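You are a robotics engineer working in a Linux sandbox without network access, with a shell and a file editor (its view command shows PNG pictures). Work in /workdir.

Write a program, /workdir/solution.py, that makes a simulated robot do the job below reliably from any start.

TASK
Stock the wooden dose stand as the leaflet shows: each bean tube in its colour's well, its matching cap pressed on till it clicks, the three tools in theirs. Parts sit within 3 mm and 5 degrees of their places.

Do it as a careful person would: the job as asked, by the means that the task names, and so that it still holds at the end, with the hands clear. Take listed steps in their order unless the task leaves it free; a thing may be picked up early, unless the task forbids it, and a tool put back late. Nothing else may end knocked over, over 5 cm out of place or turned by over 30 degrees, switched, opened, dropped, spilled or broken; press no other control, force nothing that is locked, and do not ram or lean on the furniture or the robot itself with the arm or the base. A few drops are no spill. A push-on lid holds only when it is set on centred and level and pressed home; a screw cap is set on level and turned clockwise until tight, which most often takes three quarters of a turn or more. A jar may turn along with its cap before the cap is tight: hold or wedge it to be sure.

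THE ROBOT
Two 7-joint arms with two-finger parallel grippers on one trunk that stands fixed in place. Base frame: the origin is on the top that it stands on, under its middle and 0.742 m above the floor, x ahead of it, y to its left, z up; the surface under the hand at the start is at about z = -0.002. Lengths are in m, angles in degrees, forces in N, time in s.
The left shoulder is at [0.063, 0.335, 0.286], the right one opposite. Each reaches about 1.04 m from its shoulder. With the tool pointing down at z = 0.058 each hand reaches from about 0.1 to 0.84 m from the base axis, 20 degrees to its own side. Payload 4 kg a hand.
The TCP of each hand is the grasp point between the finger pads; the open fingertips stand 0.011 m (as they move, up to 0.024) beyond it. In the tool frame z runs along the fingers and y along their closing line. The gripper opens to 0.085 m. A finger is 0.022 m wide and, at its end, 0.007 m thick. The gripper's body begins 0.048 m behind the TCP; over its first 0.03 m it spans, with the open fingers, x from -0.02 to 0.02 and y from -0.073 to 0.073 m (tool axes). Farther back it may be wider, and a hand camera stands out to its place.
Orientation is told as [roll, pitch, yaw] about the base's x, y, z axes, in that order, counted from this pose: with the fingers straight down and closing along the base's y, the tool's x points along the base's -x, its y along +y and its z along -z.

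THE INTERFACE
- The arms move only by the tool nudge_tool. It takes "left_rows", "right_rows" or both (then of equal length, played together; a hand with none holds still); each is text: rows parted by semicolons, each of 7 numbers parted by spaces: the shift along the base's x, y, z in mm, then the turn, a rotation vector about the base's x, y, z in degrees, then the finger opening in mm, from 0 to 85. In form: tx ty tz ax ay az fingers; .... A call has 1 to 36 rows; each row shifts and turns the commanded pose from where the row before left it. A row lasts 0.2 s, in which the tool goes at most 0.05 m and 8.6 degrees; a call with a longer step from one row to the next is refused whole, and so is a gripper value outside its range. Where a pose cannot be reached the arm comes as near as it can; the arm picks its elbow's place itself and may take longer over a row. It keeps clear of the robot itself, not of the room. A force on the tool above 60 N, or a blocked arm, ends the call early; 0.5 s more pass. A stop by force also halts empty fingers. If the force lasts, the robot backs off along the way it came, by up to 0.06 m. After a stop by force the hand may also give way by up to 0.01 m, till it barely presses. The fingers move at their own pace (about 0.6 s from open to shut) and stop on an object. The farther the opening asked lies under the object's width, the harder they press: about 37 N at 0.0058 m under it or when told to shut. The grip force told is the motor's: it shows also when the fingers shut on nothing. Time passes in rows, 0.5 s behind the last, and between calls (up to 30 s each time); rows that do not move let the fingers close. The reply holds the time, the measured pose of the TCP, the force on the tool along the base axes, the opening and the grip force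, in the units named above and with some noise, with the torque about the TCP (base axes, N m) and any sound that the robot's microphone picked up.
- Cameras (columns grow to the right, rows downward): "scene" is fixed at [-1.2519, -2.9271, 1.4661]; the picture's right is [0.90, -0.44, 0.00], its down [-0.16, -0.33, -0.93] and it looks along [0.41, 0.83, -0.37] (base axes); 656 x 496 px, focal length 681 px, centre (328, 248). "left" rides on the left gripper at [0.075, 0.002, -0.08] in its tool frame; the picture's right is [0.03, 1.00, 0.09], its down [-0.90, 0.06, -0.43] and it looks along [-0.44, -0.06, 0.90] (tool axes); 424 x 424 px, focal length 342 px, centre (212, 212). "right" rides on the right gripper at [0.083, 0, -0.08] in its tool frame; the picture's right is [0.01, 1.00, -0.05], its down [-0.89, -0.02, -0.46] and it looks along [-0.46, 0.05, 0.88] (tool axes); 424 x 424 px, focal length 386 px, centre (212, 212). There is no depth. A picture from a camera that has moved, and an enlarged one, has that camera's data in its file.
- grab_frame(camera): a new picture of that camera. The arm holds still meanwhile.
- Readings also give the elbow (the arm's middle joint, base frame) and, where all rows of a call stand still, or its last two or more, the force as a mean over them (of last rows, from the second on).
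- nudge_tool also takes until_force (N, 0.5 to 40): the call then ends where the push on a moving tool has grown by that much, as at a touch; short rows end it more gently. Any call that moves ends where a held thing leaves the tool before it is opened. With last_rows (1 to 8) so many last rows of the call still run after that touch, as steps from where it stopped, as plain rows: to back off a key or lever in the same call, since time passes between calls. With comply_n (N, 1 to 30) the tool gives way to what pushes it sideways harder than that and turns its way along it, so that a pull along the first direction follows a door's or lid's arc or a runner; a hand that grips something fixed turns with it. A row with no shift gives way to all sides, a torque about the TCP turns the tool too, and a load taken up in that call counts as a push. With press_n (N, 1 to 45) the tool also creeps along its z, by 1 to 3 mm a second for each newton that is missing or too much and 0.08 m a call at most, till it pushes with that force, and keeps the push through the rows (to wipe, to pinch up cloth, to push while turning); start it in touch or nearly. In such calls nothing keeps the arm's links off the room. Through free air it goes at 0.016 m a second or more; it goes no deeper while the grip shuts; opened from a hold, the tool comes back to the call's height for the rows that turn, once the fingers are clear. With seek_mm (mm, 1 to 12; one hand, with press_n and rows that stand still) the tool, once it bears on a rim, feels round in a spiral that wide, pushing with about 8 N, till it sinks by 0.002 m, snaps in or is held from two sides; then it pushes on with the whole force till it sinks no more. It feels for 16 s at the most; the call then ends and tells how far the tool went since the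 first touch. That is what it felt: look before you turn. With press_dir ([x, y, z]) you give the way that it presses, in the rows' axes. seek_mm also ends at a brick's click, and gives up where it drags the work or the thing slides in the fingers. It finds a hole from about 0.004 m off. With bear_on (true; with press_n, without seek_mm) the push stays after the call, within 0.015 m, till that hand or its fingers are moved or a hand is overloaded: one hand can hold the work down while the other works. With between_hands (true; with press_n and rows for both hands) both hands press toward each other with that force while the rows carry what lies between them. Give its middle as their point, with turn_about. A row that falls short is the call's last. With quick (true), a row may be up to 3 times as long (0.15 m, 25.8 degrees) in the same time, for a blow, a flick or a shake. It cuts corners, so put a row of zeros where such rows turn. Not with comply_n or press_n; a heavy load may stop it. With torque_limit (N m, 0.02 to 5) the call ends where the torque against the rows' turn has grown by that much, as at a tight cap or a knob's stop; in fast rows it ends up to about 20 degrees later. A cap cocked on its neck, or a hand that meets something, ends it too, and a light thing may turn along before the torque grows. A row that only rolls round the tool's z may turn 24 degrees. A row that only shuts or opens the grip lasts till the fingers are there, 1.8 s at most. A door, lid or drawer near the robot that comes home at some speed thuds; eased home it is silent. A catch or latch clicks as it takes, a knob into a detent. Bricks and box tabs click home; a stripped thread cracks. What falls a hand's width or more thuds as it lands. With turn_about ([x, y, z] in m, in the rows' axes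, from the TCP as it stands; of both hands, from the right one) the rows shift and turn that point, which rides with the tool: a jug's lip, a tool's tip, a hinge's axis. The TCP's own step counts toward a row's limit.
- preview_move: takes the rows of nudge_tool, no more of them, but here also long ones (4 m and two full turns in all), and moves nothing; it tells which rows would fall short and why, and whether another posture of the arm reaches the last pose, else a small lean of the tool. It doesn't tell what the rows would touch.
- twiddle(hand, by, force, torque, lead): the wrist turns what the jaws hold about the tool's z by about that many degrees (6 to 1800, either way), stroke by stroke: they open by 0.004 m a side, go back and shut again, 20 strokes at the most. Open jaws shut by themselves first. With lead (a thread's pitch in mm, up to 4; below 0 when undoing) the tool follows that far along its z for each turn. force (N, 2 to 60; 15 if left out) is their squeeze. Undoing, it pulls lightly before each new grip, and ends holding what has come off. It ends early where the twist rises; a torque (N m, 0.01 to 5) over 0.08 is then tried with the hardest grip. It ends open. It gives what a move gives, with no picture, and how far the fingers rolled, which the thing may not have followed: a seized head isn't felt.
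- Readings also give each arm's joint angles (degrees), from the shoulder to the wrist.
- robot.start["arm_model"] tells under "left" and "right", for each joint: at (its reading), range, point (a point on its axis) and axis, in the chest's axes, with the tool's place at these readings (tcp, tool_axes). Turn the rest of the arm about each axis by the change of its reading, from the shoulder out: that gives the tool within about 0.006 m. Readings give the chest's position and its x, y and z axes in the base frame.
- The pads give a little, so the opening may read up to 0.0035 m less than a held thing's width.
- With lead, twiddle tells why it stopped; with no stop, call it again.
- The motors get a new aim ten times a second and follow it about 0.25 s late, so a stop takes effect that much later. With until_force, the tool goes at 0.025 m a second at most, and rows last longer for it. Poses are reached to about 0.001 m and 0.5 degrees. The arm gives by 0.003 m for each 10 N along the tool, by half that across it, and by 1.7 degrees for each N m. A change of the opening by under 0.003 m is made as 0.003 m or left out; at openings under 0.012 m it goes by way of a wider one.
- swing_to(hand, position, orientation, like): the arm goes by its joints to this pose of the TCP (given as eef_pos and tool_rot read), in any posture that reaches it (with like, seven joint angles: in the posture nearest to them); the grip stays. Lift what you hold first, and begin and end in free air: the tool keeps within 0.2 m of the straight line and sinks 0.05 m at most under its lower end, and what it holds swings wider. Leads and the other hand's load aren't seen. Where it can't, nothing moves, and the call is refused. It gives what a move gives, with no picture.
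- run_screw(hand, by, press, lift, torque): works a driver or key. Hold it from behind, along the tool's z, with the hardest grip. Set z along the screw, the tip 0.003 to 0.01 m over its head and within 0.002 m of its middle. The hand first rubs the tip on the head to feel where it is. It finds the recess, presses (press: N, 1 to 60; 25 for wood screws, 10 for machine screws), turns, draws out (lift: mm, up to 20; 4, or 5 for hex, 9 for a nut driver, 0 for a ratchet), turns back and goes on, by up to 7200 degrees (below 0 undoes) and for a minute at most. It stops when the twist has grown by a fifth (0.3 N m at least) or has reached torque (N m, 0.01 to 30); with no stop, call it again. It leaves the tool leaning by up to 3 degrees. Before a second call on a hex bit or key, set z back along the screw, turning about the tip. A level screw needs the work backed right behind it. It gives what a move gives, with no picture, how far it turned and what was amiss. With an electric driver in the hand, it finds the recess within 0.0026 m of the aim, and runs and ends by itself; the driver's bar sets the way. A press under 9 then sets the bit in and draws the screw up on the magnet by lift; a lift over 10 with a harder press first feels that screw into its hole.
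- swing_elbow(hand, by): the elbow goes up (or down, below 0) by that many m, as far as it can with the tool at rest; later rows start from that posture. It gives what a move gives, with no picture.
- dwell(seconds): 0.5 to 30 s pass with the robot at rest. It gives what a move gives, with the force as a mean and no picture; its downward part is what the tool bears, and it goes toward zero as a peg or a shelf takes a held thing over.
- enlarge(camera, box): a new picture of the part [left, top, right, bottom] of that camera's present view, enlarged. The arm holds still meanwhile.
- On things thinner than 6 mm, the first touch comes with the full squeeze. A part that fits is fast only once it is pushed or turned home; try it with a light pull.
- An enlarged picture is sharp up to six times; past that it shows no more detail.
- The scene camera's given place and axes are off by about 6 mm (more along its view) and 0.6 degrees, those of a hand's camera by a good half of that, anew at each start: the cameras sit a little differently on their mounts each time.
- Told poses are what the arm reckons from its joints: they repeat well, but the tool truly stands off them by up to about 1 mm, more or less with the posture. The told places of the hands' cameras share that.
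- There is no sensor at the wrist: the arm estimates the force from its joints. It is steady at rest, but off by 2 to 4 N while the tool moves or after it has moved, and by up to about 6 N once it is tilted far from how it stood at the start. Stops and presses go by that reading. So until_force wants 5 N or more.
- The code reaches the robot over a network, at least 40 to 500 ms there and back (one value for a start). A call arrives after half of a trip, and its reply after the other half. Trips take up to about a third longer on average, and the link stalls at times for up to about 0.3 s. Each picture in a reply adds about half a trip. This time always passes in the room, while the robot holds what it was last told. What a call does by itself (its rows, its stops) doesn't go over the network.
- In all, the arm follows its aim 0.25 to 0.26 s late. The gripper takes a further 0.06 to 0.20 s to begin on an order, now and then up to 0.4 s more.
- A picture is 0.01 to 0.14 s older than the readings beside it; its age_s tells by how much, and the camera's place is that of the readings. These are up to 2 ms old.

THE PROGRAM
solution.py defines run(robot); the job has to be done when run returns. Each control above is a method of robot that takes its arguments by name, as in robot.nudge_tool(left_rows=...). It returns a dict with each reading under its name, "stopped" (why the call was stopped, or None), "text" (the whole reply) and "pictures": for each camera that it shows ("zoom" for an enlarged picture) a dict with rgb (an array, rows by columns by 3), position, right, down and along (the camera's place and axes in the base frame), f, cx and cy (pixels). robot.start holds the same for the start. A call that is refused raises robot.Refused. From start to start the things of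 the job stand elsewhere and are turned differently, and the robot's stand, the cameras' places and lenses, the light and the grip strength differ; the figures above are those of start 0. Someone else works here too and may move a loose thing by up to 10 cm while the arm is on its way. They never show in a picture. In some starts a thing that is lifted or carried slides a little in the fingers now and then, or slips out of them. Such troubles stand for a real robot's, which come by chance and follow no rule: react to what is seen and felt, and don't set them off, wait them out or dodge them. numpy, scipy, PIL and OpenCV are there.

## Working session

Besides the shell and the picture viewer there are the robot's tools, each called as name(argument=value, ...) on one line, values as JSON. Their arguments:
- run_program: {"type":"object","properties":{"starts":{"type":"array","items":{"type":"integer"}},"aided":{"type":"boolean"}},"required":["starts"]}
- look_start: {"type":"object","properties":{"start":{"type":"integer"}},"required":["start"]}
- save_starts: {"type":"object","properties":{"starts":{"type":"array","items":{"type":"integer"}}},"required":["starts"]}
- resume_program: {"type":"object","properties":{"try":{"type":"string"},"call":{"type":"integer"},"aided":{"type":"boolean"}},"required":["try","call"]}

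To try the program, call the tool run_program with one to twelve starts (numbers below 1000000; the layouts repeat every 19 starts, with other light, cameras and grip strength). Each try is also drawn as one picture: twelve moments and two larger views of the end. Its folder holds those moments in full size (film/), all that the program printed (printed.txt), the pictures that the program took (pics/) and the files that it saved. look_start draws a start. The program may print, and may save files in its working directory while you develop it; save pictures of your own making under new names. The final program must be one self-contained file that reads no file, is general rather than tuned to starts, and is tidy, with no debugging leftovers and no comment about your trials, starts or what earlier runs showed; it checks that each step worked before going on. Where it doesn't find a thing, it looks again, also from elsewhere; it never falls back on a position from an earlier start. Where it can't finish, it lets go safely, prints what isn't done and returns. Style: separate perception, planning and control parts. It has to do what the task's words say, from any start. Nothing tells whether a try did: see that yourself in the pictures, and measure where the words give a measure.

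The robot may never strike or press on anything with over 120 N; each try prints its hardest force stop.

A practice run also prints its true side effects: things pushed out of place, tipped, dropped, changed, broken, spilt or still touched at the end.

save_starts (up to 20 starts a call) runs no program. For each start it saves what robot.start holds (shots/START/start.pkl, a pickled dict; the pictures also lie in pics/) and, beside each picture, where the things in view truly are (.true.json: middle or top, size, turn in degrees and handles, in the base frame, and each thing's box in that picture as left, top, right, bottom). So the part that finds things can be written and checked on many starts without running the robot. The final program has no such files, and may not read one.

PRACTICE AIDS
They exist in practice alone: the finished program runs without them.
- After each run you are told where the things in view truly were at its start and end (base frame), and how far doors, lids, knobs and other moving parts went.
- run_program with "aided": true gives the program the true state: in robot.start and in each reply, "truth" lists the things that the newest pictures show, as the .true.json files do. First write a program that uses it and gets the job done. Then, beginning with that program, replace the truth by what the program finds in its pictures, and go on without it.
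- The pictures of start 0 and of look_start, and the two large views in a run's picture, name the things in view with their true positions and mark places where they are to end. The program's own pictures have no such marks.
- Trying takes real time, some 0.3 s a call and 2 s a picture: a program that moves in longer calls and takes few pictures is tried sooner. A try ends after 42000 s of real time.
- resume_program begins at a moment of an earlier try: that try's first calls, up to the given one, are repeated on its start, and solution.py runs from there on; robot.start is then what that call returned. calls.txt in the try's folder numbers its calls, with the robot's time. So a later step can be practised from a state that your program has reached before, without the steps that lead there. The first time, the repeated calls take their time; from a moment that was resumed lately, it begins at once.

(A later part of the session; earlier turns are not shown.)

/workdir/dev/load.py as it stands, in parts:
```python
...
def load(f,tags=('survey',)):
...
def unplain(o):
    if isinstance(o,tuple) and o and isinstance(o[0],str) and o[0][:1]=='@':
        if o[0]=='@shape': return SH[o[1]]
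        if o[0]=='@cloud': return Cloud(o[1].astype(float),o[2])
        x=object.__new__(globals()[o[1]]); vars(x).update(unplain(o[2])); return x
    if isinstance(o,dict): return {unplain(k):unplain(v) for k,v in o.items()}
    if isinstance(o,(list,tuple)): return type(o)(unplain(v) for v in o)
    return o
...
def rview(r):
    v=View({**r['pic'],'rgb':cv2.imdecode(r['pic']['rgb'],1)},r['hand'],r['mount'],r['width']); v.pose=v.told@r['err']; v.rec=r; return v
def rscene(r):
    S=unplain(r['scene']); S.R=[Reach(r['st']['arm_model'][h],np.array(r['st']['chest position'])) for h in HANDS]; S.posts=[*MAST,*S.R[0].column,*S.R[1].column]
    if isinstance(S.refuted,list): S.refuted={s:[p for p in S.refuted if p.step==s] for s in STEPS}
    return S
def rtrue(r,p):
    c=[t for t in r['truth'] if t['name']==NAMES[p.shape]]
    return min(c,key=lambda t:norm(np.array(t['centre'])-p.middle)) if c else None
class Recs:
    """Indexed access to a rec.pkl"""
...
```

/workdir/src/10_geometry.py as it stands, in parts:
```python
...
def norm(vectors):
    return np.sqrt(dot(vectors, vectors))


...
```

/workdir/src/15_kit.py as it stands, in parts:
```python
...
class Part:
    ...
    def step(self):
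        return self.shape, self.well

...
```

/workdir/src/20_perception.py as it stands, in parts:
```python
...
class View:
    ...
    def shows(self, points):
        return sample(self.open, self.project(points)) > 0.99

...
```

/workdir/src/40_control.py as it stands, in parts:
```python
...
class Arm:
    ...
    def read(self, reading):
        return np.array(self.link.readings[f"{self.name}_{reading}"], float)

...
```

```bash
cd /workdir && cat src/40_control.py src/50_job.py
```

```text
# ==================================================================================================
# Control
# ==================================================================================================

MAX_ROWS = 36
LEG_ROWS = 10
ELBOW_DRIFT = 0.015
TOUCH_FORCE = 7
CLICK_FORCE = 47


class Setback(Exception):
    """An action did not work out; the job looks again and tries anew."""


class Link:
    """The robot with its latest readings."""

    def __init__(self, robot):
        self.robot = robot
        self.readings = robot.start
        self.heard_click = False

    def call(self, control, **arguments):
        try:
            reply = getattr(self.robot, control)(**arguments)
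        except self.robot.Refused as refusal:
            raise Setback(f"{control} was refused: {refusal}") from refusal
        if "time_s" in reply:
            self.readings = reply
        self.heard_click |= bool(re.search(r"heard:.*(snap|click)", reply["text"]))
        return reply


class Arm:
    """Moves one arm and its fingers, and takes pictures with its camera."""

    def __init__(self, link, name):
        self.link = link
        self.name = name
        start = link.robot.start
        self.reach = Reach(start["arm_model"][name], np.array(start["chest position"]))
        self.mount = np.linalg.inv(self.pose) @ camera_pose(start["pictures"][name])
        self.camera_error = frame()
        self.aim = self.pose
        self.opening = FULL_OPENING
        self.load = None

    def read(self, reading):
        return np.array(self.link.readings[f"{self.name}_{reading}"], float)

    @property
    def pose(self):
        rotation = Rotation.from_euler("xyz", self.read("tool_rot"), degrees=True).as_matrix()
        return frame(rotation @ FINGERS_DOWN, self.read("eef_pos"))

    @property
    def width(self):
        return float(np.clip(self.read("width"), 0, FULL_OPENING))

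    @property
    def coordinates(self):
        roll = np.pi - self.reach.senses[6] * self.read("joint angles")[6] * DEG
        return self.reach.coordinates(self.aim, roll)

    def look(self):
        self.rest()
        height, width = self.link.robot.start["pictures"][self.name]["rgb"].shape[:2]
        reply = self.link.call("enlarge", camera=self.name, box=[0, 0, width, height])
        view = View(reply["pictures"]["zoom"], self.name, self.mount, self.width)
        view.pose = view.told @ self.camera_error
        return view

    def rows(self, poses):
        steps = [[*(end[:3, 3] - start[:3, 3]) / MM, *rotation_between(start, end) / DEG,
                  self.opening / MM] for start, end in zip([self.aim, *poses], poses)]
        return ";".join(" ".join(f"{value:.4f}" for value in step) for step in steps)

    def follow(self, poses, **options):
        """Goes through poses a row apart; True if a touch that was asked for ends it early."""
        for first in range(0, len(poses), MAX_ROWS):
            batch = poses[first:first + MAX_ROWS]
            rows = {f"{self.name}_rows": self.rows(batch)}
            reply = self.link.call("nudge_tool", **rows, **options)
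            stop = reply["stopped"] or ("out of reach" if "out of reach" in reply["text"] else "")
            self.aim = self.pose if stop else batch[-1]
            if self.load and ("left the tool" in stop or self.width < 5 * MM):
                self.load = None
                raise Setback("it slipped out of the fingers")
            if stop and ("as was asked" in stop or "seek_mm" in options):
                return True
            if stop:
                raise Setback(stop)
        return False

    def rest(self, rows=1):
        """Lets the arm settle; later moves count from where it then truly is."""
        self.follow([self.aim] * rows)
        self.aim = self.pose

    def set_fingers(self, opening):
        self.opening = opening
        self.rest(2)

    def slide(self, goal, step=0.02, **options):
        """Goes straight to a pose nearby."""
        shift, turn = goal[:3, 3] - self.aim[:3, 3], rotation_between(self.aim, goal)
        rows = max(int(np.ceil(max(norm(shift) / step, norm(turn) / ROW_TURN))), 1)
        shares = np.linspace(0, 1, rows + 1)[1:, None]
        rotations = Rotation.from_rotvec(shares * turn).as_matrix() @ self.aim[:3, :3]
        return self.follow(frame(rotations, self.aim[:3, 3] + shares * shift), **options)

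    def line_up(self, goal):
        """Goes to a pose nearby as exactly as the arm can."""
        for _ in range(4):
            self.slide(goal)
            self.rest()
            if norm(self.pose[:2, 3] - goal[:2, 3]) < 0.2 * MM:
                break

    def rise(self, height):
        self.slide(shifted(self.aim, height * UP))

    def feel(self, goal, step=2 * MM):
        """Goes slowly toward a pose; True if it touches something on the way."""
        return self.slide(goal, step, until_force=TOUCH_FORCE)

    def seek(self):
        """Lets the load, which bears on a rim, feel round for the hole."""
        self.follow([self.aim] * 2, press_n=TOUCH_FORCE + 1, seek_mm=3, press_dir=[0, 0, -1])
        self.aim = self.pose

    def press_till_click(self):
        for _ in range(16):
            if self.link.heard_click or self.read("contact_force")[2] > CLICK_FORCE:
                break
            self.rise(-2 * MM)

    def travel(self, corners):
        """Goes along a polygon in the arm's coordinates, more gently with a load."""
        poses = self.reach.sweep(corners, 0.6 if self.load else 1.0)
        *legs, last = np.array_split(poses, 1 + len(poses) // LEG_ROWS)
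        for leg in legs:
            self.follow(leg)
            self.raise_elbow()
        self.follow(last)

    def raise_elbow(self):
        """The plans count on an elbow that is up, but it drifts sideways as the hand turns."""
        if norm(self.read("elbow") - self.reach.elbow(self.pose)) < ELBOW_DRIFT:
            return
        joints = self.reach.joint_angles(self.aim) / DEG
        angles = Rotation.from_matrix(self.aim[:3, :3] @ FINGERS_DOWN).as_euler("xyz", degrees=True)
        self.link.call("swing_to", hand=self.name, position=self.aim[:3, 3].tolist(),
                       orientation=angles.tolist(), like=joints.tolist())
        self.aim = self.pose


# ==================================================================================================
# The job
# ==================================================================================================

# Stations of the left arm, in its coordinates; the right arm mirrors them.
READY = (-27, 0.30, 0.39, 117, 0)
PARK = (-16, 0.30, 0.65, 180, 40)
OUTLOOKS = ((-16, 0.30, 0.595, 180, 17), (-17, 0.41, 0.42, 107, 8), (-52, 0.29, 0.42, 142, 3),
            (-24, 0.30, 0.42, 204, 5), (-31, 0.37, 0.42, 296, 8))
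# The yaw and the tilt of the left hand for close pictures of the stand.
STAND_SIGHTS = ((270, 0), (180, -15), (90, 15), (0, 0))
SEARCH_SPOTS = lattice((0.1, 0.33, 0.56), (-0.4, -0.15, 0.1, 0.35), (0.0,))
ACTIONS_PER_STEP = 40
LANDINGS = 8


class Crew:
    """The two arms at the table: one moves and looks while the other waits out of its way."""

    def __init__(self, robot):
        self.link = Link(robot)
        self.arms = [Arm(self.link, hand) for hand in HANDS]
        self.active = self.arms[0]
        self.scene = None

    def explore(self):
        """Gets to know the table from high above it, and the cameras' errors from the stand."""
        for arm in reversed(self.arms):
            arm.rise(max(READY[2] - arm.aim[2, 3], 0))
            self.fly(arm, arm.reach.station(*READY))
            self.fly(arm, arm.reach.station(*PARK))
        posts = [*MAST, *(solid for arm in self.arms for solid in arm.reach.column)]
        for _ in range(3):
            far = self.tour()
            stand = find_stand(far)
            if stand is None:
                continue
            close, tops = zip(*(self.measure_stand(arm, stand) for arm in self.arms))
            if None in tops or np.ptp(tops) > 3 * MM:
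                continue
            views = [*far, *itertools.chain(*close)]
            stand.pose[2, 3] = np.mean(tops)
            stand, errors = calibrate(views, stand)
            scene = Scene(far, stand, posts)
            if all(scene.palette.confirms(stand, group, []) for group in close):
                for arm in self.arms:
                    arm.camera_error = errors[arm.name]
                scene.survey(views)
                self.scene = scene
                return
        raise Setback("the dose stand was not found")

    @staticmethod
    def fly(arm, goal):
        """Moves straight to coordinates high over the things on the table."""
        arm.travel([arm.coordinates, goal])
        arm.raise_elbow()

    def tour(self):
        """Views of the whole table; both arms begin and end parked."""
        views = []
        for arm in self.arms:
            for station in OUTLOOKS:
                self.fly(arm, arm.reach.station(*station))
                views.append(arm.look())
            self.fly(arm, arm.reach.station(*PARK))
        return views

    def measure_stand(self, arm, stand):
        """Close views of the stand, and the height of its top as the shut fingertips feel it."""
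        side, views = np.sign(arm.reach.foot[1]), []
        for yaw, tilt in np.array(STAND_SIGHTS) * DEG:
            pose = tool_pose(stand.pose[:3, 3] + (-0.015, 0, 0.2), side * yaw, tilt)
            self.fly(arm, arm.reach.coordinates(pose))
            views.append(arm.look())
        touch = tool_pose(stand.wells[7:9].mean(axis=0) + finger_reach(0) * UP, np.pi)
        arm.opening = 0.0
        self.fly(arm, arm.reach.coordinates(shifted(touch, 0.18 * UP)))
        arm.slide(shifted(touch, 0.09 * UP))
        felt = arm.feel(shifted(touch, 0.02 * UP), 5 * MM) or arm.feel(shifted(touch, -0.02 * UP))
        arm.rest()
        top = arm.pose[2, 3] - finger_reach(0) if felt else None
        arm.slide(shifted(touch, 0.18 * UP), ROW_SHIFT)
        arm.opening = FULL_OPENING
        self.fly(arm, arm.reach.station(*PARK))
        return views, top

    def planner(self, arm, *but):
        other = self.arms[1 - self.arms.index(arm)].reach
        parked = other.body(other.pose(other.station(*PARK)))
        return Planner(arm.reach, [*self.scene.obstacles(*but), *parked], self.scene.floor)

    def go(self, arm, pose, opening=FULL_OPENING):
        """Brings an arm to a pose, and empty fingers to an opening; False if no way is clear."""
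        narrow = min(arm.opening, opening)
        hull = hand_hull(round(arm.width if arm.load else narrow, 3))
        hull = hull + part_hull(arm.load) if arm.load else hull
        corners = self.planner(arm).route(arm.coordinates, arm.reach.coordinates(pose), hull)
        if corners is None or not (arm is self.active or self.park()):
            return False
        self.active, arm.opening = arm, narrow
        arm.travel(corners)
        if not arm.load and opening > narrow:
            arm.set_fingers(opening)
        return True

    def park(self):
        reach = self.active.reach
        return self.go(self.active, reach.pose(reach.station(*PARK)))

    def approach(self, options):
        """Brings an arm over the best of these pairs of arm and contact that it has a way to."""
        def merit(option):
            arm, contact = option
            turn = abs(arm.reach.coordinates(contact.pose)[3] - arm.coordinates[3])
            return contact.merit + 0.25 * (arm is self.active) - 0.04 * turn

        while options:
            arm, best = max(options, key=merit)
            if self.go(arm, best.above, best.opening):
                return best
            options = [(other, contact) for other, contact in options if other is not arm
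                       or norm(rotation_between(contact.pose, best.pose)) > 40 * DEG]
        return None

    def look_around(self, point, distance):
        """Views of a point from several sides, by the nearer arm unless one holds a part."""
        arms = sorted(self.arms, key=lambda arm: norm(point - arm.reach.foot)
                      - 0.25 * (arm is self.active))
        views = []
        for arm in [self.active] if self.active.load else arms:
            if len(views) < 3:
                lookouts = self.planner(arm).lookouts(point, arm.mount, distance)
                views += [arm.look() for pose in lookouts if self.go(arm, pose)]
        return views


class Job:
    """Works through the leaflet's steps, each time with the action that is due next."""

    def __init__(self, crew):
        self.crew = crew
        self.scene = crew.scene
        self.random = np.random.default_rng(0)

    def complete(self, step):
        """Works on a step till its part sits in its place; False if that does not come about."""
        link = self.crew.link
        link.heard_click = False
        for _ in range(ACTIONS_PER_STEP):
            try:
                if self.crew.active.load:
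                    self.deliver(step)
                elif step not in self.scene.parts:
                    if not self.search(step):
                        return False
                elif not self.scene.is_seated(step):
                    if not (self.fetch(step) or self.make_room(step)):
                        raise Setback("there is no way to take it")
                elif step[0] is CAP and not link.heard_click:
                    self.press_home(step)
                else:
                    return True
            except Setback as setback:
                print(f"{step_name(step)}: {setback}")
                self.scene.forget(step)
        return False

    def search(self, step):
        """Looks for a part where it was last, then all over the table, then closer everywhere."""
        crew, scene = self.crew, self.scene
        last = scene.last_places.get(step, scene.stand.pose[:3, 3]) * (1, 1, 0)
        scene.update(crew.look_around(last, 0.4), CLEAR)
        if step not in scene.parts and crew.park():
            scene.survey(crew.tour())
        for spot in sorted(SEARCH_SPOTS, key=lambda spot: norm(spot - last)):
            if step not in scene.parts:
                scene.update(crew.look_around(spot, 0.33), LIKELY)
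        if step not in scene.parts:
            return False
        if not scene.is_seated(step):
            scene.examine(step, crew.look_around(scene.parts[step].middle, 0.26))
        return True

    def options(self, plan, step):
        """What a planner's method offers for a part, by either arm. After setbacks chance has a
        say, so that the same mistake is not made over and over."""
        part, seat = self.scene.parts[step], self.scene.stand.seat(*step)
        spread = 0.05 * np.clip(len(self.scene.refuted[step]) - 1, 0, 4)
        return [(arm, replace(contact, merit=self.random.normal(contact.merit, spread)))
                for arm in self.crew.arms for contact in plan(self.crew.planner(arm, step), part, seat)]

    def fetch(self, step):
        """Takes a part up, unless it turns out to lie elsewhere; False if there is no way to it."""
        planned = self.scene.parts[step]
        pick = self.crew.approach(self.options(Planner.picks, step))
        if pick is None:
            return False
        arm = self.crew.active
        if not self.stays(planned, arm):
            return True
        goal = carried_along(pick.pose, planned, self.scene.parts[step])
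        arm.slide(shifted(goal, pick.rise * UP))
        if arm.feel(goal, 5 * MM) and arm.pose[2, 3] > goal[2, 3] + 2 * MM:
            arm.slide(pick.above)
            raise Setback("the hand met something on its way down")
        if not self.stays(planned, arm):
            arm.slide(pick.above)
            return True
        part = self.scene.parts[step]
        arm.slide(carried_along(pick.pose, planned, part))
        arm.set_fingers(0.0)
        if not part.radius < arm.width < 2 * part.radius + 3 * MM:
            arm.set_fingers(pick.opening)
            arm.slide(pick.above)
            raise Setback("the fingers did not close on it")
        arm.load = pinched(part, arm.pose)
        with self.carrying(arm):
            arm.rise(pick.rise)
        return True

    def stays(self, part, arm):
        """Measures a part anew; whether it is still about where it was."""
        return (self.scene.follow(part.step, [arm.look()])
                and self.scene.parts[part.step].distance_to(part) < 3.5 * MM)

    @contextmanager
    def carrying(self, arm):
        """Keeps the scene told of what an arm holds, and of where the part left the fingers."""
        step = self.scene.held = arm.load.step
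        self.scene.parts.pop(step, None)
        try:
            yield
        finally:
            self.scene.last_places[step] = arm.pose[:3, 3]
            self.scene.held = step if arm.load else None

    def make_room(self, step):
        """Draws a wedged part out under a fingertip, or else takes a loose neighbour away."""
        drag = self.crew.approach(self.options(Planner.drags, step))
        part, arm = self.scene.parts[step], self.crew.active
        if drag is None:
            gaps = {other: part.rod.distance(part_hull(neighbour).centres).min()
                    for other, neighbour in self.scene.parts.items()
                    if other != step and not self.scene.is_seated(other)}
            return any(self.fetch(other) for other in sorted(gaps, key=gaps.get) if gaps[other] < 0.06)
        if not arm.feel(shifted(drag.pose, -4 * MM * UP)):
            arm.slide(drag.above)
            raise Setback("the fingertips did not find it")
        arm.rise(-MM)
        arm.slide(shifted(arm.aim, drag.stroke), 3 * MM)
        arm.rise(0.05)
        self.scene.parts[step] = replace(part, foot=part.foot + drag.stroke / 2)
        self.scene.examine(step, self.crew.look_around(part.middle + drag.stroke, 0.26))
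        return True

    def deliver(self, step):
        """Puts the held part into its seat, or else down where it can be taken in a better way."""
        arm = self.crew.active
        with self.carrying(arm):
            if arm.load.step != step or not self.insert(arm):
                self.lay_over(arm)

    def hover(self, arm):
        """Brings the held part over its seat; the setting that is meant, or None."""
        planner = self.crew.planner(arm, (TUBE, arm.load.well))
        settings = planner.settings(arm.load, self.scene.stand.seat(*arm.load.step))
        return self.crew.approach([(arm, setting) for setting in settings])

    def sight(self, arm, on_rim):
        """Measures the stand and the held part in one picture; the part may rest on its seat's rim."""
        scene, view = self.scene, arm.look()
        part = arm.load.moved(arm.pose)
        found = scene.follow_stand([view], NUDGED, [part.rod])
        if on_rim:
            rim = scene.stand.seat(*part.step).at(part.shape.seat_depth)
            part = replace(part, foot=np.r_[part.foot[:2], rim[2]])
        part = follow_load(part, view, scene.stand, yaw_and_tilt(arm.pose)[0], on_rim)
        arm.load = part.moved(np.linalg.inv(arm.pose))
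        if not (found or scene.locate_stand(self.crew.look_around(scene.stand.pose[:3, 3], 0.4))):
            raise Setback("the stand is not where it was")

    def insert(self, arm):
        """Lowers the held part into its seat and lets go; False if it does not go in. Where it
        lands on the rim it is lifted and aimed anew; feeling round may drag the loose stand along,
        so that comes last."""
        scene, step, depth = self.scene, arm.load.step, arm.load.shape.seat_depth
        if self.hover(arm) is None:
            return False
        on_rim = False
        for attempt in range(LANDINGS):
            self.sight(arm, on_rim)
            setting = self.hover(arm)
            if setting is None:
                return False
            entered = setting.pose[2, 3] + 0.4 * depth
            arm.line_up(shifted(setting.pose, (depth + 3 * MM) * UP))
            on_rim = arm.feel(shifted(setting.pose, -8 * MM * UP))
            if on_rim and arm.pose[2, 3] > entered and attempt >= LANDINGS / 2:
                arm.seek()
            if on_rim and arm.pose[2, 3] <= entered:
                self.let_go(arm, setting, scene.stand.seat(*step))
                self.check_seated(arm, step)
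                return True
        return False

    def check_seated(self, arm, step):
        view = arm.look()
        self.scene.follow_stand([view], NUDGED)
        if not (self.scene.follow(step, [view]) and self.scene.is_seated(step)):
            raise Setback("it is not seen in its seat")

    def lay_over(self, arm):
        seat = self.scene.stand.seat(*arm.load.step)
        planners = [self.crew.planner(either) for either in self.crew.arms]
        layovers = self.crew.planner(arm).layovers(arm.load, seat, planners, self.random)
        layover = self.crew.approach([(arm, layover) for layover in layovers])
        if layover is None:
            raise Setback("there is no free spot to put it on")
        arm.feel(shifted(layover.pose, -0.015 * UP))
        part = arm.load.moved(arm.pose)
        self.let_go(arm, layover, part)
        self.scene.examine(part.step, self.crew.look_around(part.middle, 0.26))

    def let_go(self, arm, contact, part):
        """Opens the fingers from a part that now rests there, and lifts them clear of it."""
        arm.load, self.scene.parts[part.step] = None, part
        arm.set_fingers(contact.opening)
        arm.rise(clearing_rise(part, arm.pose))

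    def press_home(self, step):
        """Presses a cap down with the shut fingertips till it clicks."""
        cap, arm = self.scene.stand.seat(*step), self.crew.active
        poses = tool_pose(cap.top + finger_reach(0) * UP, YAWS)
        presses = self.crew.planner(arm, step).rate(poses, 0.0, 0.015)
        press = self.crew.approach([(arm, press) for press in presses])
        if press is None:
            raise Setback("there is no way to press it")
        if arm.feel(shifted(press.pose, -5 * MM * UP)) and arm.pose[2, 3] < press.pose[2, 3] + 5 * MM:
            arm.press_till_click()
        arm.rise(0.04)
        if not self.crew.link.heard_click:
            raise Setback("it did not click")

    def finish(self):
        """Puts down whatever is still held, and takes the hand away."""
        if self.crew.active.load:
            self.lay_over(self.crew.active)
        self.crew.park()


def step_name(step):
    shape, well = step
    return f"{COLOURS[well]} {shape.name}" if well < len(COLOURS) else shape.name


def run(robot):
    undone = list(STEPS)
    try:
        crew = Crew(robot)
        crew.explore()
        job = Job(crew)
        for step in STEPS * 2:
            due = step in undone and not (step[0] is CAP and (TUBE, step[1]) in undone)
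            if due and job.complete(step):
                undone.remove(step)
        job.finish()
    except Setback as setback:
        print(f"Stopped: {setback}")
    print("Not done: " + ", ".join(map(step_name, undone)) if undone else "The stand is stocked.")
```

```bash
cd /workdir && cat dev/wrap.py dev/load.py dev/build.sh dev/two.sh dev/eps_t.py dev/mkeps.py dev/ed.py
```

```text
# ---------------------------------------------------------------- dev wrapper
import sys,pickle,time,os,traceback,resource
DEV=dict(drop=0.0,offset=0.0,steps=None,seed=0)
NAMES={TUBE:'bean tube',CAP:'tube cap',MISTER:'bean mister',BRUSH:'grinder brush',FUNNEL:'dosing funnel'}
def plain(o):
    if isinstance(o,Shape): return ('@shape',o.name)
    if isinstance(o,Cloud): return ('@cloud',o.tree.data.astype('f4'),o.radius)
    if isinstance(o,(Part,Stand,Rod,Block,Palette,Scene,Contact)): return ('@obj',type(o).__name__,plain(vars(o)))
    if isinstance(o,dict): return {plain(k):plain(v) for k,v in o.items()}
    if isinstance(o,(list,tuple)): return type(o)(plain(v) for v in o)
    return o
_run=run
def run(robot):
    real=sys.stdout; sys.stdout=open('log.txt','w',buffering=1); np.set_printoptions(suppress=True,linewidth=200,precision=3)
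    G=dict(depth=0,n=0,truth=[],tag=[],crew=None,calls=0,drops=0); rec=open('rec.pkl','wb'); T0=time.time(); rng=np.random.default_rng(DEV['seed']+int(1e4*robot.start['left_eef_pos'][0]))
    pickle.dump({k:robot.start[k] for k in ('arm_model','chest position')},rec)
    def say(*a): print('  '*G['depth']+' '.join(str(x) for x in a))
    def desc(p): return f'{p.shape.name}{p.well}@{p.middle.round(3)} ax{p.axis.round(2)}'
    def err(p):
        c=[t for t in G['truth'] if t['name']==NAMES[p.shape]]
        if not c: return ''
        t=min(c,key=lambda t:norm(np.array(t['centre'])-p.middle)); return f"true-seen {((np.array(t['centre'])-p.middle)/MM).round(1)} tilt {t['tilt']}"
    def show(x):
        if isinstance(x,Part): return desc(x)
        if isinstance(x,Contact): return f'{G["crew"].active.name} {np.round(np.array(yaw_and_tilt(x.pose))/DEG)} m{x.merit:.2f} o{x.opening:.3f}'+('' if x.stroke is None else f' stroke {x.stroke}')
        if isinstance(x,tuple) and len(x)==2 and isinstance(x[0],Shape): return f'{x[0].name}{x[1]}'
        if isinstance(x,list) and x and isinstance(x[0],View): return f'v{x[0].n}-{x[-1].n}'
        if isinstance(x,(bool,np.bool_)): return str(x)
        return ''
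    def trace(cls,name,before=True):
        f=getattr(cls,name)
        def g(self,*a,**k):
            if before: say(name,*filter(None,map(show,a)),'t=%.0f/%.0f'%(G['crew'].link.readings['time_s'],time.time()-T0))
            G['depth']+=1; G['tag'].append(name)
            try: r=f(self,*a,**k)
            finally: G['depth']-=1; G['tag'].pop()
            if not before or r is False: say(name,'->',show(r))
            return r
        setattr(cls,name,g)
    def patch(cls,name):
        def deco(g):
            f=getattr(cls,name); setattr(cls,name,lambda self,*a,**k:g(f,self,*a,**k))
        return deco
    @patch(Crew,'__init__')
    def _(f,self,r): f(self,r); G['crew']=self
    @patch(Link,'call')
    def _(f,self,c,**k):
        r=f(self,c,**k); G['calls']+=1
        if c=='enlarge': G['truth']=r.get('truth',[]); G['pic']=r['pictures']['zoom']
        elif 'heard' in r['text'] or 'seek_mm' in k or r['stopped'] and 'as was asked' not in r['stopped']:
            say('TEXT',[l[:250] for l in r['text'].split('\n') if not l.startswith(('left','right','chest','time_s'))],'F',r[G['crew'].active.name+'_contact_force'])
        return r
    @patch(Arm,'look')
    def _(f,self):
        v=f(self); v.n=G['n']; G['n']+=1; p=dict(G['pic']); p['rgb']=cv2.imencode('.png',p['rgb'])[1]
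        pickle.dump(dict(n=v.n,pic=p,hand=self.name,mount=self.mount,err=self.camera_error,width=self.width,pose=self.pose,truth=G['truth'],tag='/'.join(G['tag']),step=plain(G.get('step')),scene=plain(G['crew'].scene),load=plain(self.load)),rec); rec.flush()
        return v
    @patch(Scene,'best_match')
    def _(f,self,*a,**k): r=f(self,*a,**k); G['score']=r[0]; return r
    @patch(Scene,'follow')
    def _(f,self,step,views):
        p=self.parts[step]; r=f(self,step,views); q=self.parts.get(step,p)
        if len(views)==1 or not r: say('follow',show(step),show(views),r,'%.2f'%G['score'],'moved',((q.middle-p.middle)/MM).round(1),err(q),'' if q.axis[2]>0.99 else q.axis)
        return r
    @patch(Scene,'find')
    def _(f,self,step,views,*a):
        t=time.time(); s,p=f(self,step,views,*a)
        if 'explore' not in G['tag'] or s<0.8 or p.axis[2]<0.99: say('find',show(views),'%.2f'%s,desc(p),err(p),'%.0fs'%(time.time()-t))
        return s,p
    @patch(Job,'sight')
    def _(f,self,arm,on_rim):
        load=arm.load; f(self,arm,on_rim); r=arm.load; q=r.moved(arm.pose); A=turned(yaw_and_tilt(arm.pose)[0]); d=(q.foot-load.moved(arm.pose).foot)@A/MM
        say('sight v%d'%(G['n']-1),'' if norm(d)<0.1 else f'{"SLID" if norm(d)>1.4 else "adj"} {d.round(1)} {angle_between(r.axis,load.axis)/DEG:.1f}deg',err(q),'foot-seat',((q.foot-self.scene.stand.seat(*r.step).foot)@A/MM).round(1))
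    @patch(Arm,'line_up')
    def _(f,self,goal):
        n=G['calls']; f(self,goal)
        if self.load: say('lineup',(G['calls']-n)//2,'foot',((self.load.moved(self.pose).foot-self.load.moved(goal).foot)@turned(yaw_and_tilt(goal)[0])/MM).round(1),(rotation_between(goal,self.pose)/DEG).round(1))
    @patch(Scene,'follow_stand')
    def _(f,self,views,*a,**k):
        w=self.stand.wells; r=f(self,views,*a,**k); d=norm(self.stand.wells-w).max()/MM
        if not r or d>1.2: say('stand',show(views),r,'moved %.1f'%d)
        return r
    @patch(Arm,'seek')
    def _(f,self):
        p=self.pose; f(self); say('SEEK went',((self.pose[:3,3]-p[:3,3])@p[:3,:3]/MM).round(1))
    @patch(Arm,'feel')
    def _(f,self,goal,*a):
        if G['tag'][-1]=='insert' and DEV['offset']:
            o=DEV['offset']*rng.uniform(0.3,1)*heading(rng.uniform(0,7)); say('OFFSET',(o@goal[:3,:3]/MM).round(1)); self.slide(shifted(self.aim,o)); goal=shifted(goal,o)
        r=f(self,goal,*a)
        if r or G['tag'][-1]!='fetch': say('feel',r,'off',((self.pose[:3,3]-goal[:3,3])/MM).round(1))
        return r
    @patch(Arm,'travel')
    def _(f,self,corners):
        if self.load and G['drop'] and G['tag'][-2]=='insert':
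            G['drop']=False; G['drops']+=1; P=self.reach.sweep(corners,0.6); k=rng.integers(1,len(P)+1); a=max(k-6,0)
            if a: self.follow(P[:a])
            rows=[r.split() for r in self.rows(P[a:k]).split(';')]
            for r in rows[-3:]: r[-1]='%.1f'%(self.width/MM+14)
            self.link.call('nudge_tool',**{self.name+'_rows':';'.join(' '.join(r) for r in rows)}); self.aim=self.pose
            say('DEVDROP',desc(self.load.moved(self.pose))); self.load=None; self.opening=self.width; raise Setback('dev drop')
        f(self,corners); d=norm(self.read('elbow')-self.reach.elbow(self.pose))
        if d>0.035: say('drift %.3f'%d)
    @patch(Job,'complete')
    def _(f,self,step):
        G['step']=step; G['drop']=rng.random()<DEV['drop']
        if DEV['steps'] and STEPS.index(step) not in DEV['steps']: return True
        for k in range(DEV.get('repeat',0)*(step[0] is not CAP)):
            if f(self,step):
                try:
                    while not self.crew.active.load and self.fetch(step): pass
                    if k%2==0: self.deliver(None)
                except Setback as e: say('dev',e)
                G['drop']=rng.random()<DEV['drop']
        return f(self,step)
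    for n in ('complete','search','fetch','make_room','insert','lay_over','press_home','finish'): trace(Job,n)
    trace(Crew,'explore'); trace(Crew,'tour'); trace(Crew,'approach',False)
    try: _run(robot)
    except BaseException: traceback.print_exc(file=sys.stdout)
    say('END calls',G['calls'],'pics',G['n'],'cpu %.0f'%time.process_time(),'real %.0f'%(time.time()-T0),'MB',resource.getrusage(0).ru_maxrss//1024)
    sys.stdout=real
import glob,pickle,sys,time,os,warnings
from scipy.optimize import linear_sum_assignment
for _f in sorted(glob.glob('/workdir/src/*.py')): exec(compile(open(_f).read(),_f,'exec'))
np.set_printoptions(suppress=True,linewidth=200)
NAMES={TUBE:'bean tube',CAP:'tube cap',MISTER:'bean mister',BRUSH:'grinder brush',FUNNEL:'dosing funnel'}
SETS=sorted(glob.glob('/workdir/runs/009_*/survey.pkl')+glob.glob('/workdir/runs/01[34]_*/survey.pkl'))
def load(f,tags=('survey',)):
    d=pickle.load(open(f,'rb')); st=d['start']
    d['mounts']={h:np.linalg.inv(frame(Rotation.from_euler('xyz',st[h+'_tool_rot'],degrees=True).as_matrix()@FINGERS_DOWN,st[h+'_eef_pos']))@camera_pose(st['pictures'][h]) for h in HANDS}
    d['err']={h:frame() for h in HANDS}
    g=lambda n:min([t for t in d['truth'] if t['name']==n],key=lambda t:t['centre'][2]); tt=[g(n) for n in NAMES.values()]
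    c=f[:-4]+'.cal'
    if not os.path.exists(c):
        views=[view_of(d,v) for v in d['views'] if v.get('tag','survey')=='survey']
        floor=np.mean([[t['foot_top_z'][0],t['centre'][2]-t['size'][2]/2,t['foot_top_z'][1]-t['size'][2]] for t in (tt[0],tt[1],tt[4])])
        s=find_stand(views); s.pose[2,3]=d['stand'][0][2,3] if 'stand' in d else floor+0.0412*tt[0]['size'][2]/0.1005
        s,err=calibrate(views,s); pickle.dump((s.pose,s.scale,err),open(c,'wb'))
    p,sc,d['err']=pickle.load(open(c,'rb')); d['stand']=Stand(p,sc)
    return d,[view_of(d,v) for v in d['views'] if v.get('tag','survey') in tags]
def view_of(d,v,fine=False):
    w=View(join_quarters(v['pics'][0],v['pics'][1:]) if fine else v['pics'][0],v['hand'],d['mounts'][v['hand']],min(v.get('width',0.085),0.085)); w.pose=w.told@d['err'][v['hand']]; w.rec=v
    return w
def mosaic(views,z,step=0.002):
    xs=np.arange(0.9,-0.1,-step); ys=np.arange(0.7,-0.65,-step)
    return np.nan_to_num(overlay(views,lattice(xs,ys,[z]).reshape(len(xs),len(ys),3)))
def mpx(p,step=0.002): return np.stack([(0.7-p[...,1])/step,(0.9-p[...,0])/step],-1)
def dots(im,uv,col=(0,255,0),r=0):
    for u,v in np.round(uv).reshape(-1,2).astype(int): cv2.circle(im,(int(u),int(v)),r,col,-1)
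    return im
def save(ims,cols,f='/workdir/dev/s.png',gain=1.4):
    ims=[np.clip(i*float(gain),0,255).astype(np.uint8) for i in ims]
    ims=[np.dstack([i]*3) if i.ndim==2 else i for i in ims]
    H=max(i.shape[0] for i in ims); W=max(i.shape[1] for i in ims)
    ims=[np.pad(i,((0,H-i.shape[0]),(0,W-i.shape[1]),(0,0))) for i in ims]
    while len(ims)%cols: ims.append(ims[0]*0)
    if os.path.exists(f): os.remove(f)
    cv2.imwrite(f,np.vstack([np.hstack(ims[i:i+cols]) for i in range(0,len(ims),cols)])[...,::-1])
LITE=sorted(glob.glob('/workdir/dev/data/*.pkl'))
def lite(f,tags=('survey','park')):
    d=pickle.load(open(f if '/' in f else f'/workdir/dev/data/{f}.pkl','rb')); d['stand']=Stand(*d['stand'])
    return d,[view_of(d,v) for v in d['views'] if v.get('tag','survey') in tags]
SH={s.name:s for s in NAMES}
def tpart(d,t):
    sh=[s for s in NAMES if NAMES[s]==t['name']][0]
    return Part(sh,d['stand'].scale,np.r_[t['centre'][:2],(t['foot_top_z'][0]+t['centre'][2]-t['size'][2]/2+t['foot_top_z'][1]-t['size'][2])/3],UP)
def target(d,v):
    sh=SH[v.rec['tag'].split()[0][:-1]]; c=[t for t in v.rec['truth'] if t['name']==NAMES[sh]]
    if not c: return None,None
    t=min(c,key=lambda t:norm(np.array(t['centre'][:2])-v.rec['pose'][:2,3])); return tpart(d,t),t
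def crop(v,p,size=500,half=None,draw=True,others=()):
    c=v.project(p.middle); h=half or 0.6*np.ptp(v.project(part_hull(p).centres),axis=0).max(); k=size/2/h
    M=np.array([[k,0,size/2-k*c[0]],[0,k,size/2-k*c[1]]]); im=cv2.warpAffine(v.rgb,M,(size,size),flags=cv2.INTER_CUBIC)
    im*=150/np.percentile(im,90)
    for q,col in zip(([p] if draw else [])+list(others),((0,255,0),(255,0,0),(0,0,255))):
        P=facing(q,v.eye); pts,_=outline(q.shape,(v.eye-q.foot)@P[:3,:3]/q.scale,160); dots(im,v.project(transform(P,pts*q.scale))*k+M[:,2],col,1 if size>300 else 0)
    return im
def true_parts(d,V,pal,T=None):
    parts={}
    for sh in NAMES:
        P=[tpart(d,t) for t in (T or d['truth']) if t['name']==NAMES[sh]]
        P=[p for i,p in enumerate(P) if all(norm(p.foot-q.foot)>0.005 for q in P[:i])]
        if sh in (TUBE,CAP):
            G=Part(sh,P[0].scale,np.array([p.foot for p in P]),np.tile(UP,(len(P),1))); C=[]
            for w in range(7):
                s,n=np.sum([evidence(v,G,[pal.likeness(v,m,w) for m in sh.cues],G.foot[:,2]) for v in V],0); C.append(-(s/(n+1e-6))[-1]*(0.3 if w==6 else 1))
            for w,i in zip(*linear_sum_assignment(np.array(C))): P[i].well=w; parts[sh,w]=P[i]
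        elif P: w={MISTER:7,BRUSH:8,FUNNEL:9}[sh]; P[0].well=w; parts[sh,w]=P[0]
    return parts
def scene_of(d,V):
    R=[Reach(d['start']['arm_model'][h],np.array(d['start']['chest position'])) for h in HANDS]
    S=Scene([v for v in V if v.eye[2]>0.4],d['stand'],[*MAST,*R[0].column,*R[1].column]); S.holder=find_holder([v for v in V if v.eye[2]>0.4],S.stand); S.R=R
    return S
TP=pickle.load(open('/workdir/dev/true.pkl','rb'))
def fill(S,f):
    S.parts={(SH[k[0]],k[1]):Part(SH[k[0]],S.stand.scale,p,UP,k[1]) for k,p in TP[f if '/' in f else f'/workdir/dev/data/{f}.pkl'].items()}
import traceback
def _hook(t,e,tb): print(' < '.join(f'{os.path.basename(x.filename)}:{x.lineno}' for x in traceback.extract_tb(tb)[::-1][:6]),repr(e)[:300])
sys.excepthook=_hook
def cached(name):
    S=pickle.load(open(f'/workdir/dev/cache/{name}.pkl','rb'))
    S.parts={(SH[k[0].name],k[1]):replace(p,shape=SH[k[0].name]) for k,p in S.parts.items()}; S.refuted={s:[] for s in STEPS}
    return S
def planner_of(S,i,*but):
    return Planner(S.R[i],[*S.obstacles(*but),*S.R[1-i].body(S.R[1-i].pose(S.R[1-i].station(-16,.30,.65,180,40)))],S.floor)
def unplain(o):
    if isinstance(o,tuple) and o and isinstance(o[0],str) and o[0][:1]=='@':
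        if o[0]=='@shape': return SH[o[1]]
        if o[0]=='@cloud': return Cloud(o[1].astype(float),o[2])
        x=object.__new__(globals()[o[1]]); vars(x).update(unplain(o[2])); return x
    if isinstance(o,dict): return {unplain(k):unplain(v) for k,v in o.items()}
    if isinstance(o,(list,tuple)): return type(o)(unplain(v) for v in o)
    return o
def recs(name):
    f=open(name if '/' in name else glob.glob(f'/workdir/runs/{name}/rec.pkl')[0],'rb'); st=pickle.load(f); R=[]
    while 1:
        try: R.append(pickle.load(f)); R[-1]['st']=st
        except Exception: return R
def rview(r):
    v=View({**r['pic'],'rgb':cv2.imdecode(r['pic']['rgb'],1)},r['hand'],r['mount'],r['width']); v.pose=v.told@r['err']; v.rec=r; return v
def rscene(r):
    S=unplain(r['scene']); S.R=[Reach(r['st']['arm_model'][h],np.array(r['st']['chest position'])) for h in HANDS]; S.posts=[*MAST,*S.R[0].column,*S.R[1].column]
    if isinstance(S.refuted,list): S.refuted={s:[p for p in S.refuted if p.step==s] for s in STEPS}
    return S
def rtrue(r,p):
    c=[t for t in r['truth'] if t['name']==NAMES[p.shape]]
    return min(c,key=lambda t:norm(np.array(t['centre'])-p.middle)) if c else None
class Recs:
    """Indexed access to a rec.pkl"""
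    def __init__(s,name):
        p=glob.glob(f"/workdir/runs/{name.replace('_','*start')}/rec.pkl")[0]; s.f=open(p,'rb'); s.st=pickle.load(s.f)
        if not os.path.exists(p+'.idx'):
            I=[]
            while 1:
                o=s.f.tell()
                try: r=pickle.load(s.f)
                except Exception: break
                I.append((o,r['tag'],r['step']))
            pickle.dump(I,open(p+'.idx','wb'))
        s.I=pickle.load(open(p+'.idx','rb'))
    def __len__(s): return len(s.I)
    def __getitem__(s,n):
        if isinstance(n,slice): return [s[i] for i in range(*n.indices(len(s)))]
        s.f.seek(s.I[n][0]); r=pickle.load(s.f); r['st']=s.st; return r
# usage: sh dev/build.sh ["DEV.update(...)"]   (no args: final build)
cd /workdir; if [ $# -eq 0 ]; then cat src/*.py > solution.py; else (cat src/*.py dev/wrap.py; echo "$1") > solution.py; fi; python3 -m py_compile solution.py; rm -rf __pycache__
(timeout 560 python3 $1 0 $2 > /tmp/o1 2>&1 & timeout 560 python3 $1 1 $2 > /tmp/o2 2>&1; wait; cat /tmp/o1 /tmp/o2)
exec(open('/workdir/dev/load.py').read())
def episode(f):
    d=pickle.load(open(f,'rb')); S=rscene(d['recs'][0]); st=(SH[d['step'][0]],d['step'][1]); S.parts.pop(st,None); S.refuted={s:[] for s in STEPS}
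    return d,S,st,[rview(r) for r in d['recs']]
if __name__=='__main__':
  for f in sorted(glob.glob(f'/workdir/dev/eps/*{sys.argv[2] if len(sys.argv)>2 else ""}*.pkl'))[int(sys.argv[1])::2]:
    d,S,st,V=episode(f); t=time.time(); s,p=S.find(st,V); t=time.time()-t
    su,w=sum(np.array(evidence(v,p[None],S.palette,S.solids(st))) for v in V if v.shows(p.middle))[:,:,0] if s else np.ones((2,1))
    print(f[17:-4].ljust(20),'%.2f err %4.1f tilt %3d/%3d d %.2f %.0fs'%(s,norm(p.middle-d['centre'])/MM,angle_between(p.axis,UP)/DEG,d['tilt'],norm(V[0].eye-d['centre']),t),(su/(w+1e-6)).round(2),w.round(1))
# builds dev/eps/*.pkl: groups of look_around views in which the step's part is not standing upright
exec(open('/workdir/dev/load.py').read())
os.makedirs('/workdir/dev/eps',exist_ok=True)
for name in sys.argv[1:]:
    log=open(glob.glob(f"/workdir/runs/{name.replace('_','*start')}/log.txt")[0]).read(); R=Recs(name); seen={}
    for m in re.finditer(r'find v(\d+)-(\d+) (\S+) ([a-z]+)(\d)@\[(.*?)\] ax\[(.*?)\] true-seen \[(.*?)\] tilt (\d+)',log):
        a,b=int(m[1]),int(m[2]); st=(m[4],int(m[5])); mid,ax,e=(np.array(m[i].split(),float) for i in (6,7,8)); tilt=int(m[9])
        if a<18 or b-a>4 or b-a<2 or norm(e)>12 or (tilt<5 and st[0] not in('cap','funnel')): continue
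        c=mid+e*MM; key=(st,tuple((c/0.01).round()),tilt); seen[key]=seen.get(key,0)+1
        if seen[key]>2: continue
        pickle.dump(dict(recs=R[a:b+1],step=st,centre=c,tilt=tilt),open(f'/workdir/dev/eps/{name}_{a:04d}_{st[0]}{st[1]}.pkl','wb'))
import glob
def sub(a,b,f=None):
    fs=[x for x in ([f] if f else sorted(glob.glob('/workdir/src/*.py'))) if a in open(x).read()]
    assert len(fs)==1 and open(fs[0]).read().count(a)==1,('no unique match',a[:80],fs)
    s=open(fs[0]).read(); open(fs[0],'w').write(s.replace(a,b))
def between(a,b,new,f=None):
    """replace from start marker a (inclusive) to marker b (exclusive)"""
    fs=[x for x in ([f] if f else sorted(glob.glob('/workdir/src/*.py'))) if a in open(x).read()]
    assert len(fs)==1 and open(fs[0]).read().count(a)==1,('no unique match',a[:80],fs)
    s=open(fs[0]).read(); i=s.index(a); j=s.index(b,i+len(a)) if b else len(s)
    open(fs[0],'w').write(s[:i]+new+s[j:])
```

```bash
cd /workdir && cat > dev/capdata.py <<'E'
# collects (view, cap) samples with the true way round
exec(open('/workdir/dev/load.py').read())
names=['015_0','016_20','016_21','016_33','018_45','018_46','018_47','018_48'][int(sys.argv[1])::2]
out=[]
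for name in names:
    R=Recs(name); cnt={}
    for n in range(18,len(R)):
        st=R.I[n][2]
        if not st or st[0][1]!='cap': continue
        r=R[n]; S=rscene(r); step=unplain(st); p=S.parts.get(step)
        if p is None or r['load']: continue
        t=rtrue(r,p)
        if not t or norm(np.array(t['centre'])-p.middle)>0.004: continue
        v=rview(r)
        if not v.shows(p.middle): continue
        key=(step[1],tuple((np.array(t['centre'])/0.01).round()),t['tilt'],tuple((v.eye/0.02).round())); cnt[key]=cnt.get(key,0)+1
        if cnt[key]>1: continue
        out.append((name,n,t['tilt']))
pickle.dump(out,open(f'/tmp/cap{sys.argv[1]}.pkl','wb'))
import collections
print(collections.Counter((a,c) for a,b,c in out))
E
sh dev/two.sh dev/capdata.py; ls dev/eps | grep cap
```

```text
Counter({('018_45', 0): 27, ('016_21', 0): 26, ('018_47', 0): 12, ('016_21', 90): 6})
Counter({('018_46', 0): 36, ('016_33', 0): 25, ('018_48', 0): 25, ('016_20', 0): 21, ('018_46', 90): 14, ('018_48', 180): 7, ('018_48', 90): 6, ('018_46', 126): 4})
018_45_0032_cap0.pkl
018_45_0036_cap0.pkl
018_45_0046_cap1.pkl
018_45_0050_cap1.pkl
018_45_0060_cap2.pkl
018_45_0064_cap2.pkl
018_46_1371_cap2.pkl
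018_46_1377_cap2.pkl
018_46_1377_cap3.pkl
018_46_1381_cap2.pkl
018_46_1385_cap2.pkl
018_46_1385_cap3.pkl
018_46_1389_cap2.pkl
018_46_1393_cap2.pkl
018_46_1397_cap2.pkl
018_46_1442_cap2.pkl
018_46_1456_cap2.pkl
018_46_1489_cap2.pkl
018_46_1495_cap2.pkl
018_46_1509_cap2.pkl
018_46_1523_cap2.pkl
018_46_1537_cap2.pkl
018_46_1551_cap2.pkl
018_46_1565_cap2.pkl
018_46_1571_cap2.pkl
018_47_0217_cap2.pkl
018_47_0221_cap2.pkl
018_48_0136_cap0.pkl
018_48_0140_cap0.pkl
018_48_0150_cap1.pkl
018_48_0154_cap1.pkl
018_48_0158_cap1.pkl
018_48_0162_cap1.pkl
018_48_0178_cap2.pkl
018_48_0182_cap2.pkl
018_48_0189_cap2.pkl
```

```bash
cd /workdir && for f in runs/01[5678]*/log.txt; do echo $f $(grep -c "^complete" $f) drops: $(grep -c DEVDROP $f); grep -n -B4 -A1 "slipped\|left the tool" $f | cut -c1-220 | head -24; done; python3 - <<'E'
exec(open('/workdir/dev/load.py').read())
r=Recs('018_48')[190]
for t in r['truth'][:4]: print(t)
E
```

```text
runs/015_start0/log.txt 0 drops: 0
runs/016_start20/log.txt 17 drops: 0
runs/016_start21/log.txt 20 drops: 0
232-      drift 0.040
233-    approach -> right [-30.  -0.] m1.25 o0.036
234-    follow mister7 v120-120 True 1.21 moved [-0.4  0.1 -0. ] true-seen [ 0.4 -0.4  0.9] tilt 0 
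235-  insert t=1275/1002
236:      TEXT ['heard: thud', 'stopped in row 8 (right hand): the held thing left the tool; the commanded pose is now the measured one'] F [0.5, -1.4, 0.4]
237:mister: it slipped out of the fingers
238-  search mister7 t=1280/1007
--
323-    approach -> 
324-  insert -> False
325-  lay_over t=1655/1267
326-    approach -> right [-180.   -0.] m1.60 o0.026
327:    TEXT ['stopped in row 10 (right hand): the held thing left the tool; the commanded pose is now the measured one'] F [0.4, -1.1, 1.2]
328:mister: it slipped out of the fingers
329-  search mister7 t=1661/1273
330:    TEXT ['stopped in row 2 (right hand): the held thing left the tool; the commanded pose is now the measured one'] F [-1.2, -1.7, -0.9]
331:mister: stopped in row 2 (right hand): the held thing left the tool; the commanded pose is now the measured one
332-  search mister7 t=1662/1274
--
861-    approach -> 
862-  insert -> False
863-  lay_over t=3719/2560
864-    approach -> right [-180.   -0.] m1.60 o0.026
865:    TEXT ['stopped in row 9 (right hand): the held thing left the tool; the commanded pose is now the measured one'] F [-0.5, -1.2, -0.5]
runs/016_start33/log.txt 17 drops: 0
runs/017_start40/log.txt 17 drops: 0
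runs/017_start41/log.txt 17 drops: 0
runs/017_start43/log.txt 17 drops: 0
runs/017_start44/log.txt 17 drops: 0
runs/018_start45/log.txt 20 drops: 5
172-    approach -> left [-252.   -0.] m1.26 o0.067
173-    follow funnel9 v77-77 True 1.01 moved [-0.2 -0.2  0.1] true-seen [-0.8 -0.3 -0. ] tilt 0 
174-    follow funnel9 v78-78 True 0.91 moved [-0.4 -0.7  0.2] true-seen [-0.4  0.3 -0.3] tilt 0 
175-  insert t=833/645
176:      TEXT ['heard: thud', 'stopped in row 9 (left hand): the held thing left the tool; the commanded pose is now the measured one'] F [0.0, -1.0, 0.7]
177:funnel: it slipped out of the fingers
178-  search funnel9 t=836/648
runs/018_start46/log.txt 25 drops: 6
runs/018_start47/log.txt 19 drops: 6
runs/018_start48/log.txt 17 drops: 7
{'name': 'bean tube', 'centre': [0.364, 0.123, 0.06], 'size': [0.026, 0.026, 0.099], 'yaw': -153.0, 'tilt': 0, 'foot_top_z': [0.01, 0.109]}
{'name': 'bean tube', 'centre': [0.369, 0.07, 0.06], 'size': [0.026, 0.026, 0.099], 'yaw': -30.0, 'tilt': 0, 'foot_top_z': [0.01, 0.109]}
{'name': 'bean tube', 'centre': [0.372, 0.017, 0.06], 'size': [0.026, 0.026, 0.099], 'yaw': -46.0, 'tilt': 0, 'foot_top_z': [0.01, 0.109]}
{'name': 'bean tube', 'centre': [0.43, 0.41, 0.047], 'size': [0.026, 0.026, 0.099], 'yaw': -58.0, 'tilt': 0, 'foot_top_z': [-0.002, 0.097]}
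```

```bash
cd /workdir && for f in runs/018*/log.txt runs/016_start21/log.txt; do echo $f $(grep -c "make_room .*t=" $f); grep -A7 "make_room .*t=" $f | grep -v drift | grep -A4 "stroke" | cut -c1-200 | head -28; done
```

```text
runs/018_start45/log.txt 3
    approach -> left [-111.   -0.] m1.27 o0.000 stroke [ 0.019 -0.023  0.   ]
    feel False off [ 0.2 -0.3  3.5]
mister: the fingertips did not find it
  search mister7 t=3006/2307
    stand v322-325 True moved 1.6
runs/018_start46/log.txt 47
    approach -> right [-185.  -24.] m0.88 o0.000 stroke [ 0.018 -0.001  0.   ]
    feel False off [-0.1  0.3  3.5]
red tube: the fingertips did not find it
  search tube0 t=321/259
    find v28-31 0.68 tube0@[0.119 0.255 0.002] ax[0.2  0.98 0.01] true-seen [ 1.8 -1.3  0.7] tilt 90 5s
--
    approach -> right [-185.  -24.] m0.77 o0.000 stroke [ 0.018 -0.001  0.   ]
    feel False off [0.4 0.1 1.2]
red tube: the fingertips did not find it
  search tube0 t=624/479
    find v64-67 0.70 tube0@[0.119 0.255 0.002] ax[0.19 0.98 0.01] true-seen [ 1.9 -2.   0.6] tilt 90 5s
--
    approach -> right [-184.  -24.] m1.11 o0.000 stroke [ 0.018 -0.001  0.   ]
    feel False off [ 0.2 -0.2  1.5]
red tube: the fingertips did not find it
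  search tube0 t=1305/989
    find v144-147 0.68 tube0@[0.119 0.255 0.002] ax[0.2  0.98 0.  ] true-seen [ 1.7 -2.1  0.6] tilt 90 5s
--
    approach -> right [-184.  -24.] m1.13 o0.000 stroke [ 0.018 -0.001  0.   ]
    feel False off [0.3 0.4 1.4]
red tube: the fingertips did not find it
  search tube0 t=1610/1229
    find v179-182 0.69 tube0@[0.119 0.255 0.002] ax[0.19 0.98 0.01] true-seen [ 1.7 -2.   0.5] tilt 90 5s
--
    approach -> right [-214.  -36.] m0.61 o0.000 stroke [ 0.018 -0.001  0.   ]
    feel False off [ 0.4 -0.2  1.4]
red tube: the fingertips did not find it
  search tube0 t=1766/1346
runs/018_start47/log.txt 6
    approach -> right [-104.   -0.] m1.07 o0.000 stroke [0.012 0.013 0.   ]
    feel False off [0.7 1.2 3.7]
yellow tube: the fingertips did not find it
  search tube2 t=1418/1052
    find v158-161 0.03 tube0@[0.318 0.108 0.055] ax[-0. -0.  1.] true-seen [  2.8 -52.2  -1. ] tilt 0 4s
--
    approach -> right [-104.  -24.] m0.19 o0.000 stroke [0.012 0.013 0.   ]
    feel False off [-0.1  0.4  3.8]
yellow tube: the fingertips did not find it
  search tube2 t=1596/1197
    find v176-179 0.61 tube2@[0.403 0.072 0.007] ax[ 0.7  -0.71 -0.11] true-seen [ 0.7  0.6 -1.3] tilt 90 7s
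--
    approach -> right [-96.  -0.] m1.81 o0.000 stroke [ 0.007 -0.016  0.   ]
    feel True off [-0.8 -0.5  4.2]
    find v244-247 1.18 brush8@[ 0.297  0.179 -0.001] ax[-0.89 -0.45  0.02] true-seen [0.4 0.2 0.7] tilt 89 1s
  fetch brush8 t=2351/1749
    approach -> left [-153.  -12.] m-2.03 o0.024
runs/018_start48/log.txt 3
    approach -> left [-196.  -36.] m-0.65 o0.000 stroke [ 0.004 -0.015  0.   ]
    feel True off [-0.1 -0.6  4. ]
    find v158-161 0.88 cap1@[0.398 0.036 0.046] ax[0. 0. 1.] true-seen [-0.7  0.   0.9] tilt 0 0s
  fetch cap1 t=1587/1149
    approach -> 
runs/016_start21/log.txt 0
```

```bash
cd /workdir && cat dev/show.py && python3 dev/show.py 3 424 018_46:28f 018_46:30f 018_47:176f 018_47:178f 018_48:158f 018_45:80f
```

```text
exec(open('/workdir/dev/load.py').read())
# show.py cols size run:n ...   green = believed before the look, red = truth (same axis)
ims=[]; C={}
for a in sys.argv[3:]:
    f,n=a.split(':'); full=n.endswith('f'); r=C.setdefault(f,None) or Recs(f); C[f]=r; r=r[int(n.strip('f'))]; v=rview(r); S=rscene(r); st=unplain(r['step'])
    p=unplain(r['load']).moved(r['pose']) if r['load'] else S.parts.get(st) or replace(S.stand.seat(*st),foot=S.last_places[st])
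    t=rtrue(r,p); q=[replace(p,foot=p.foot+t['centre']-p.middle)] if t and norm(t['centre']-p.middle)>0.002 else []
    im=cv2.resize(v.rgb,(int(sys.argv[2]),)*2) if full else crop(v,p,int(sys.argv[2]),half=0.75*np.ptp(v.project(part_hull(p).centres),axis=0).max(),others=q)
    cv2.putText(im,a,(4,16),0,0.55,(255,255,0),1); ims.append(im)
save(ims,int(sys.argv[1]),gain=1.3)
```

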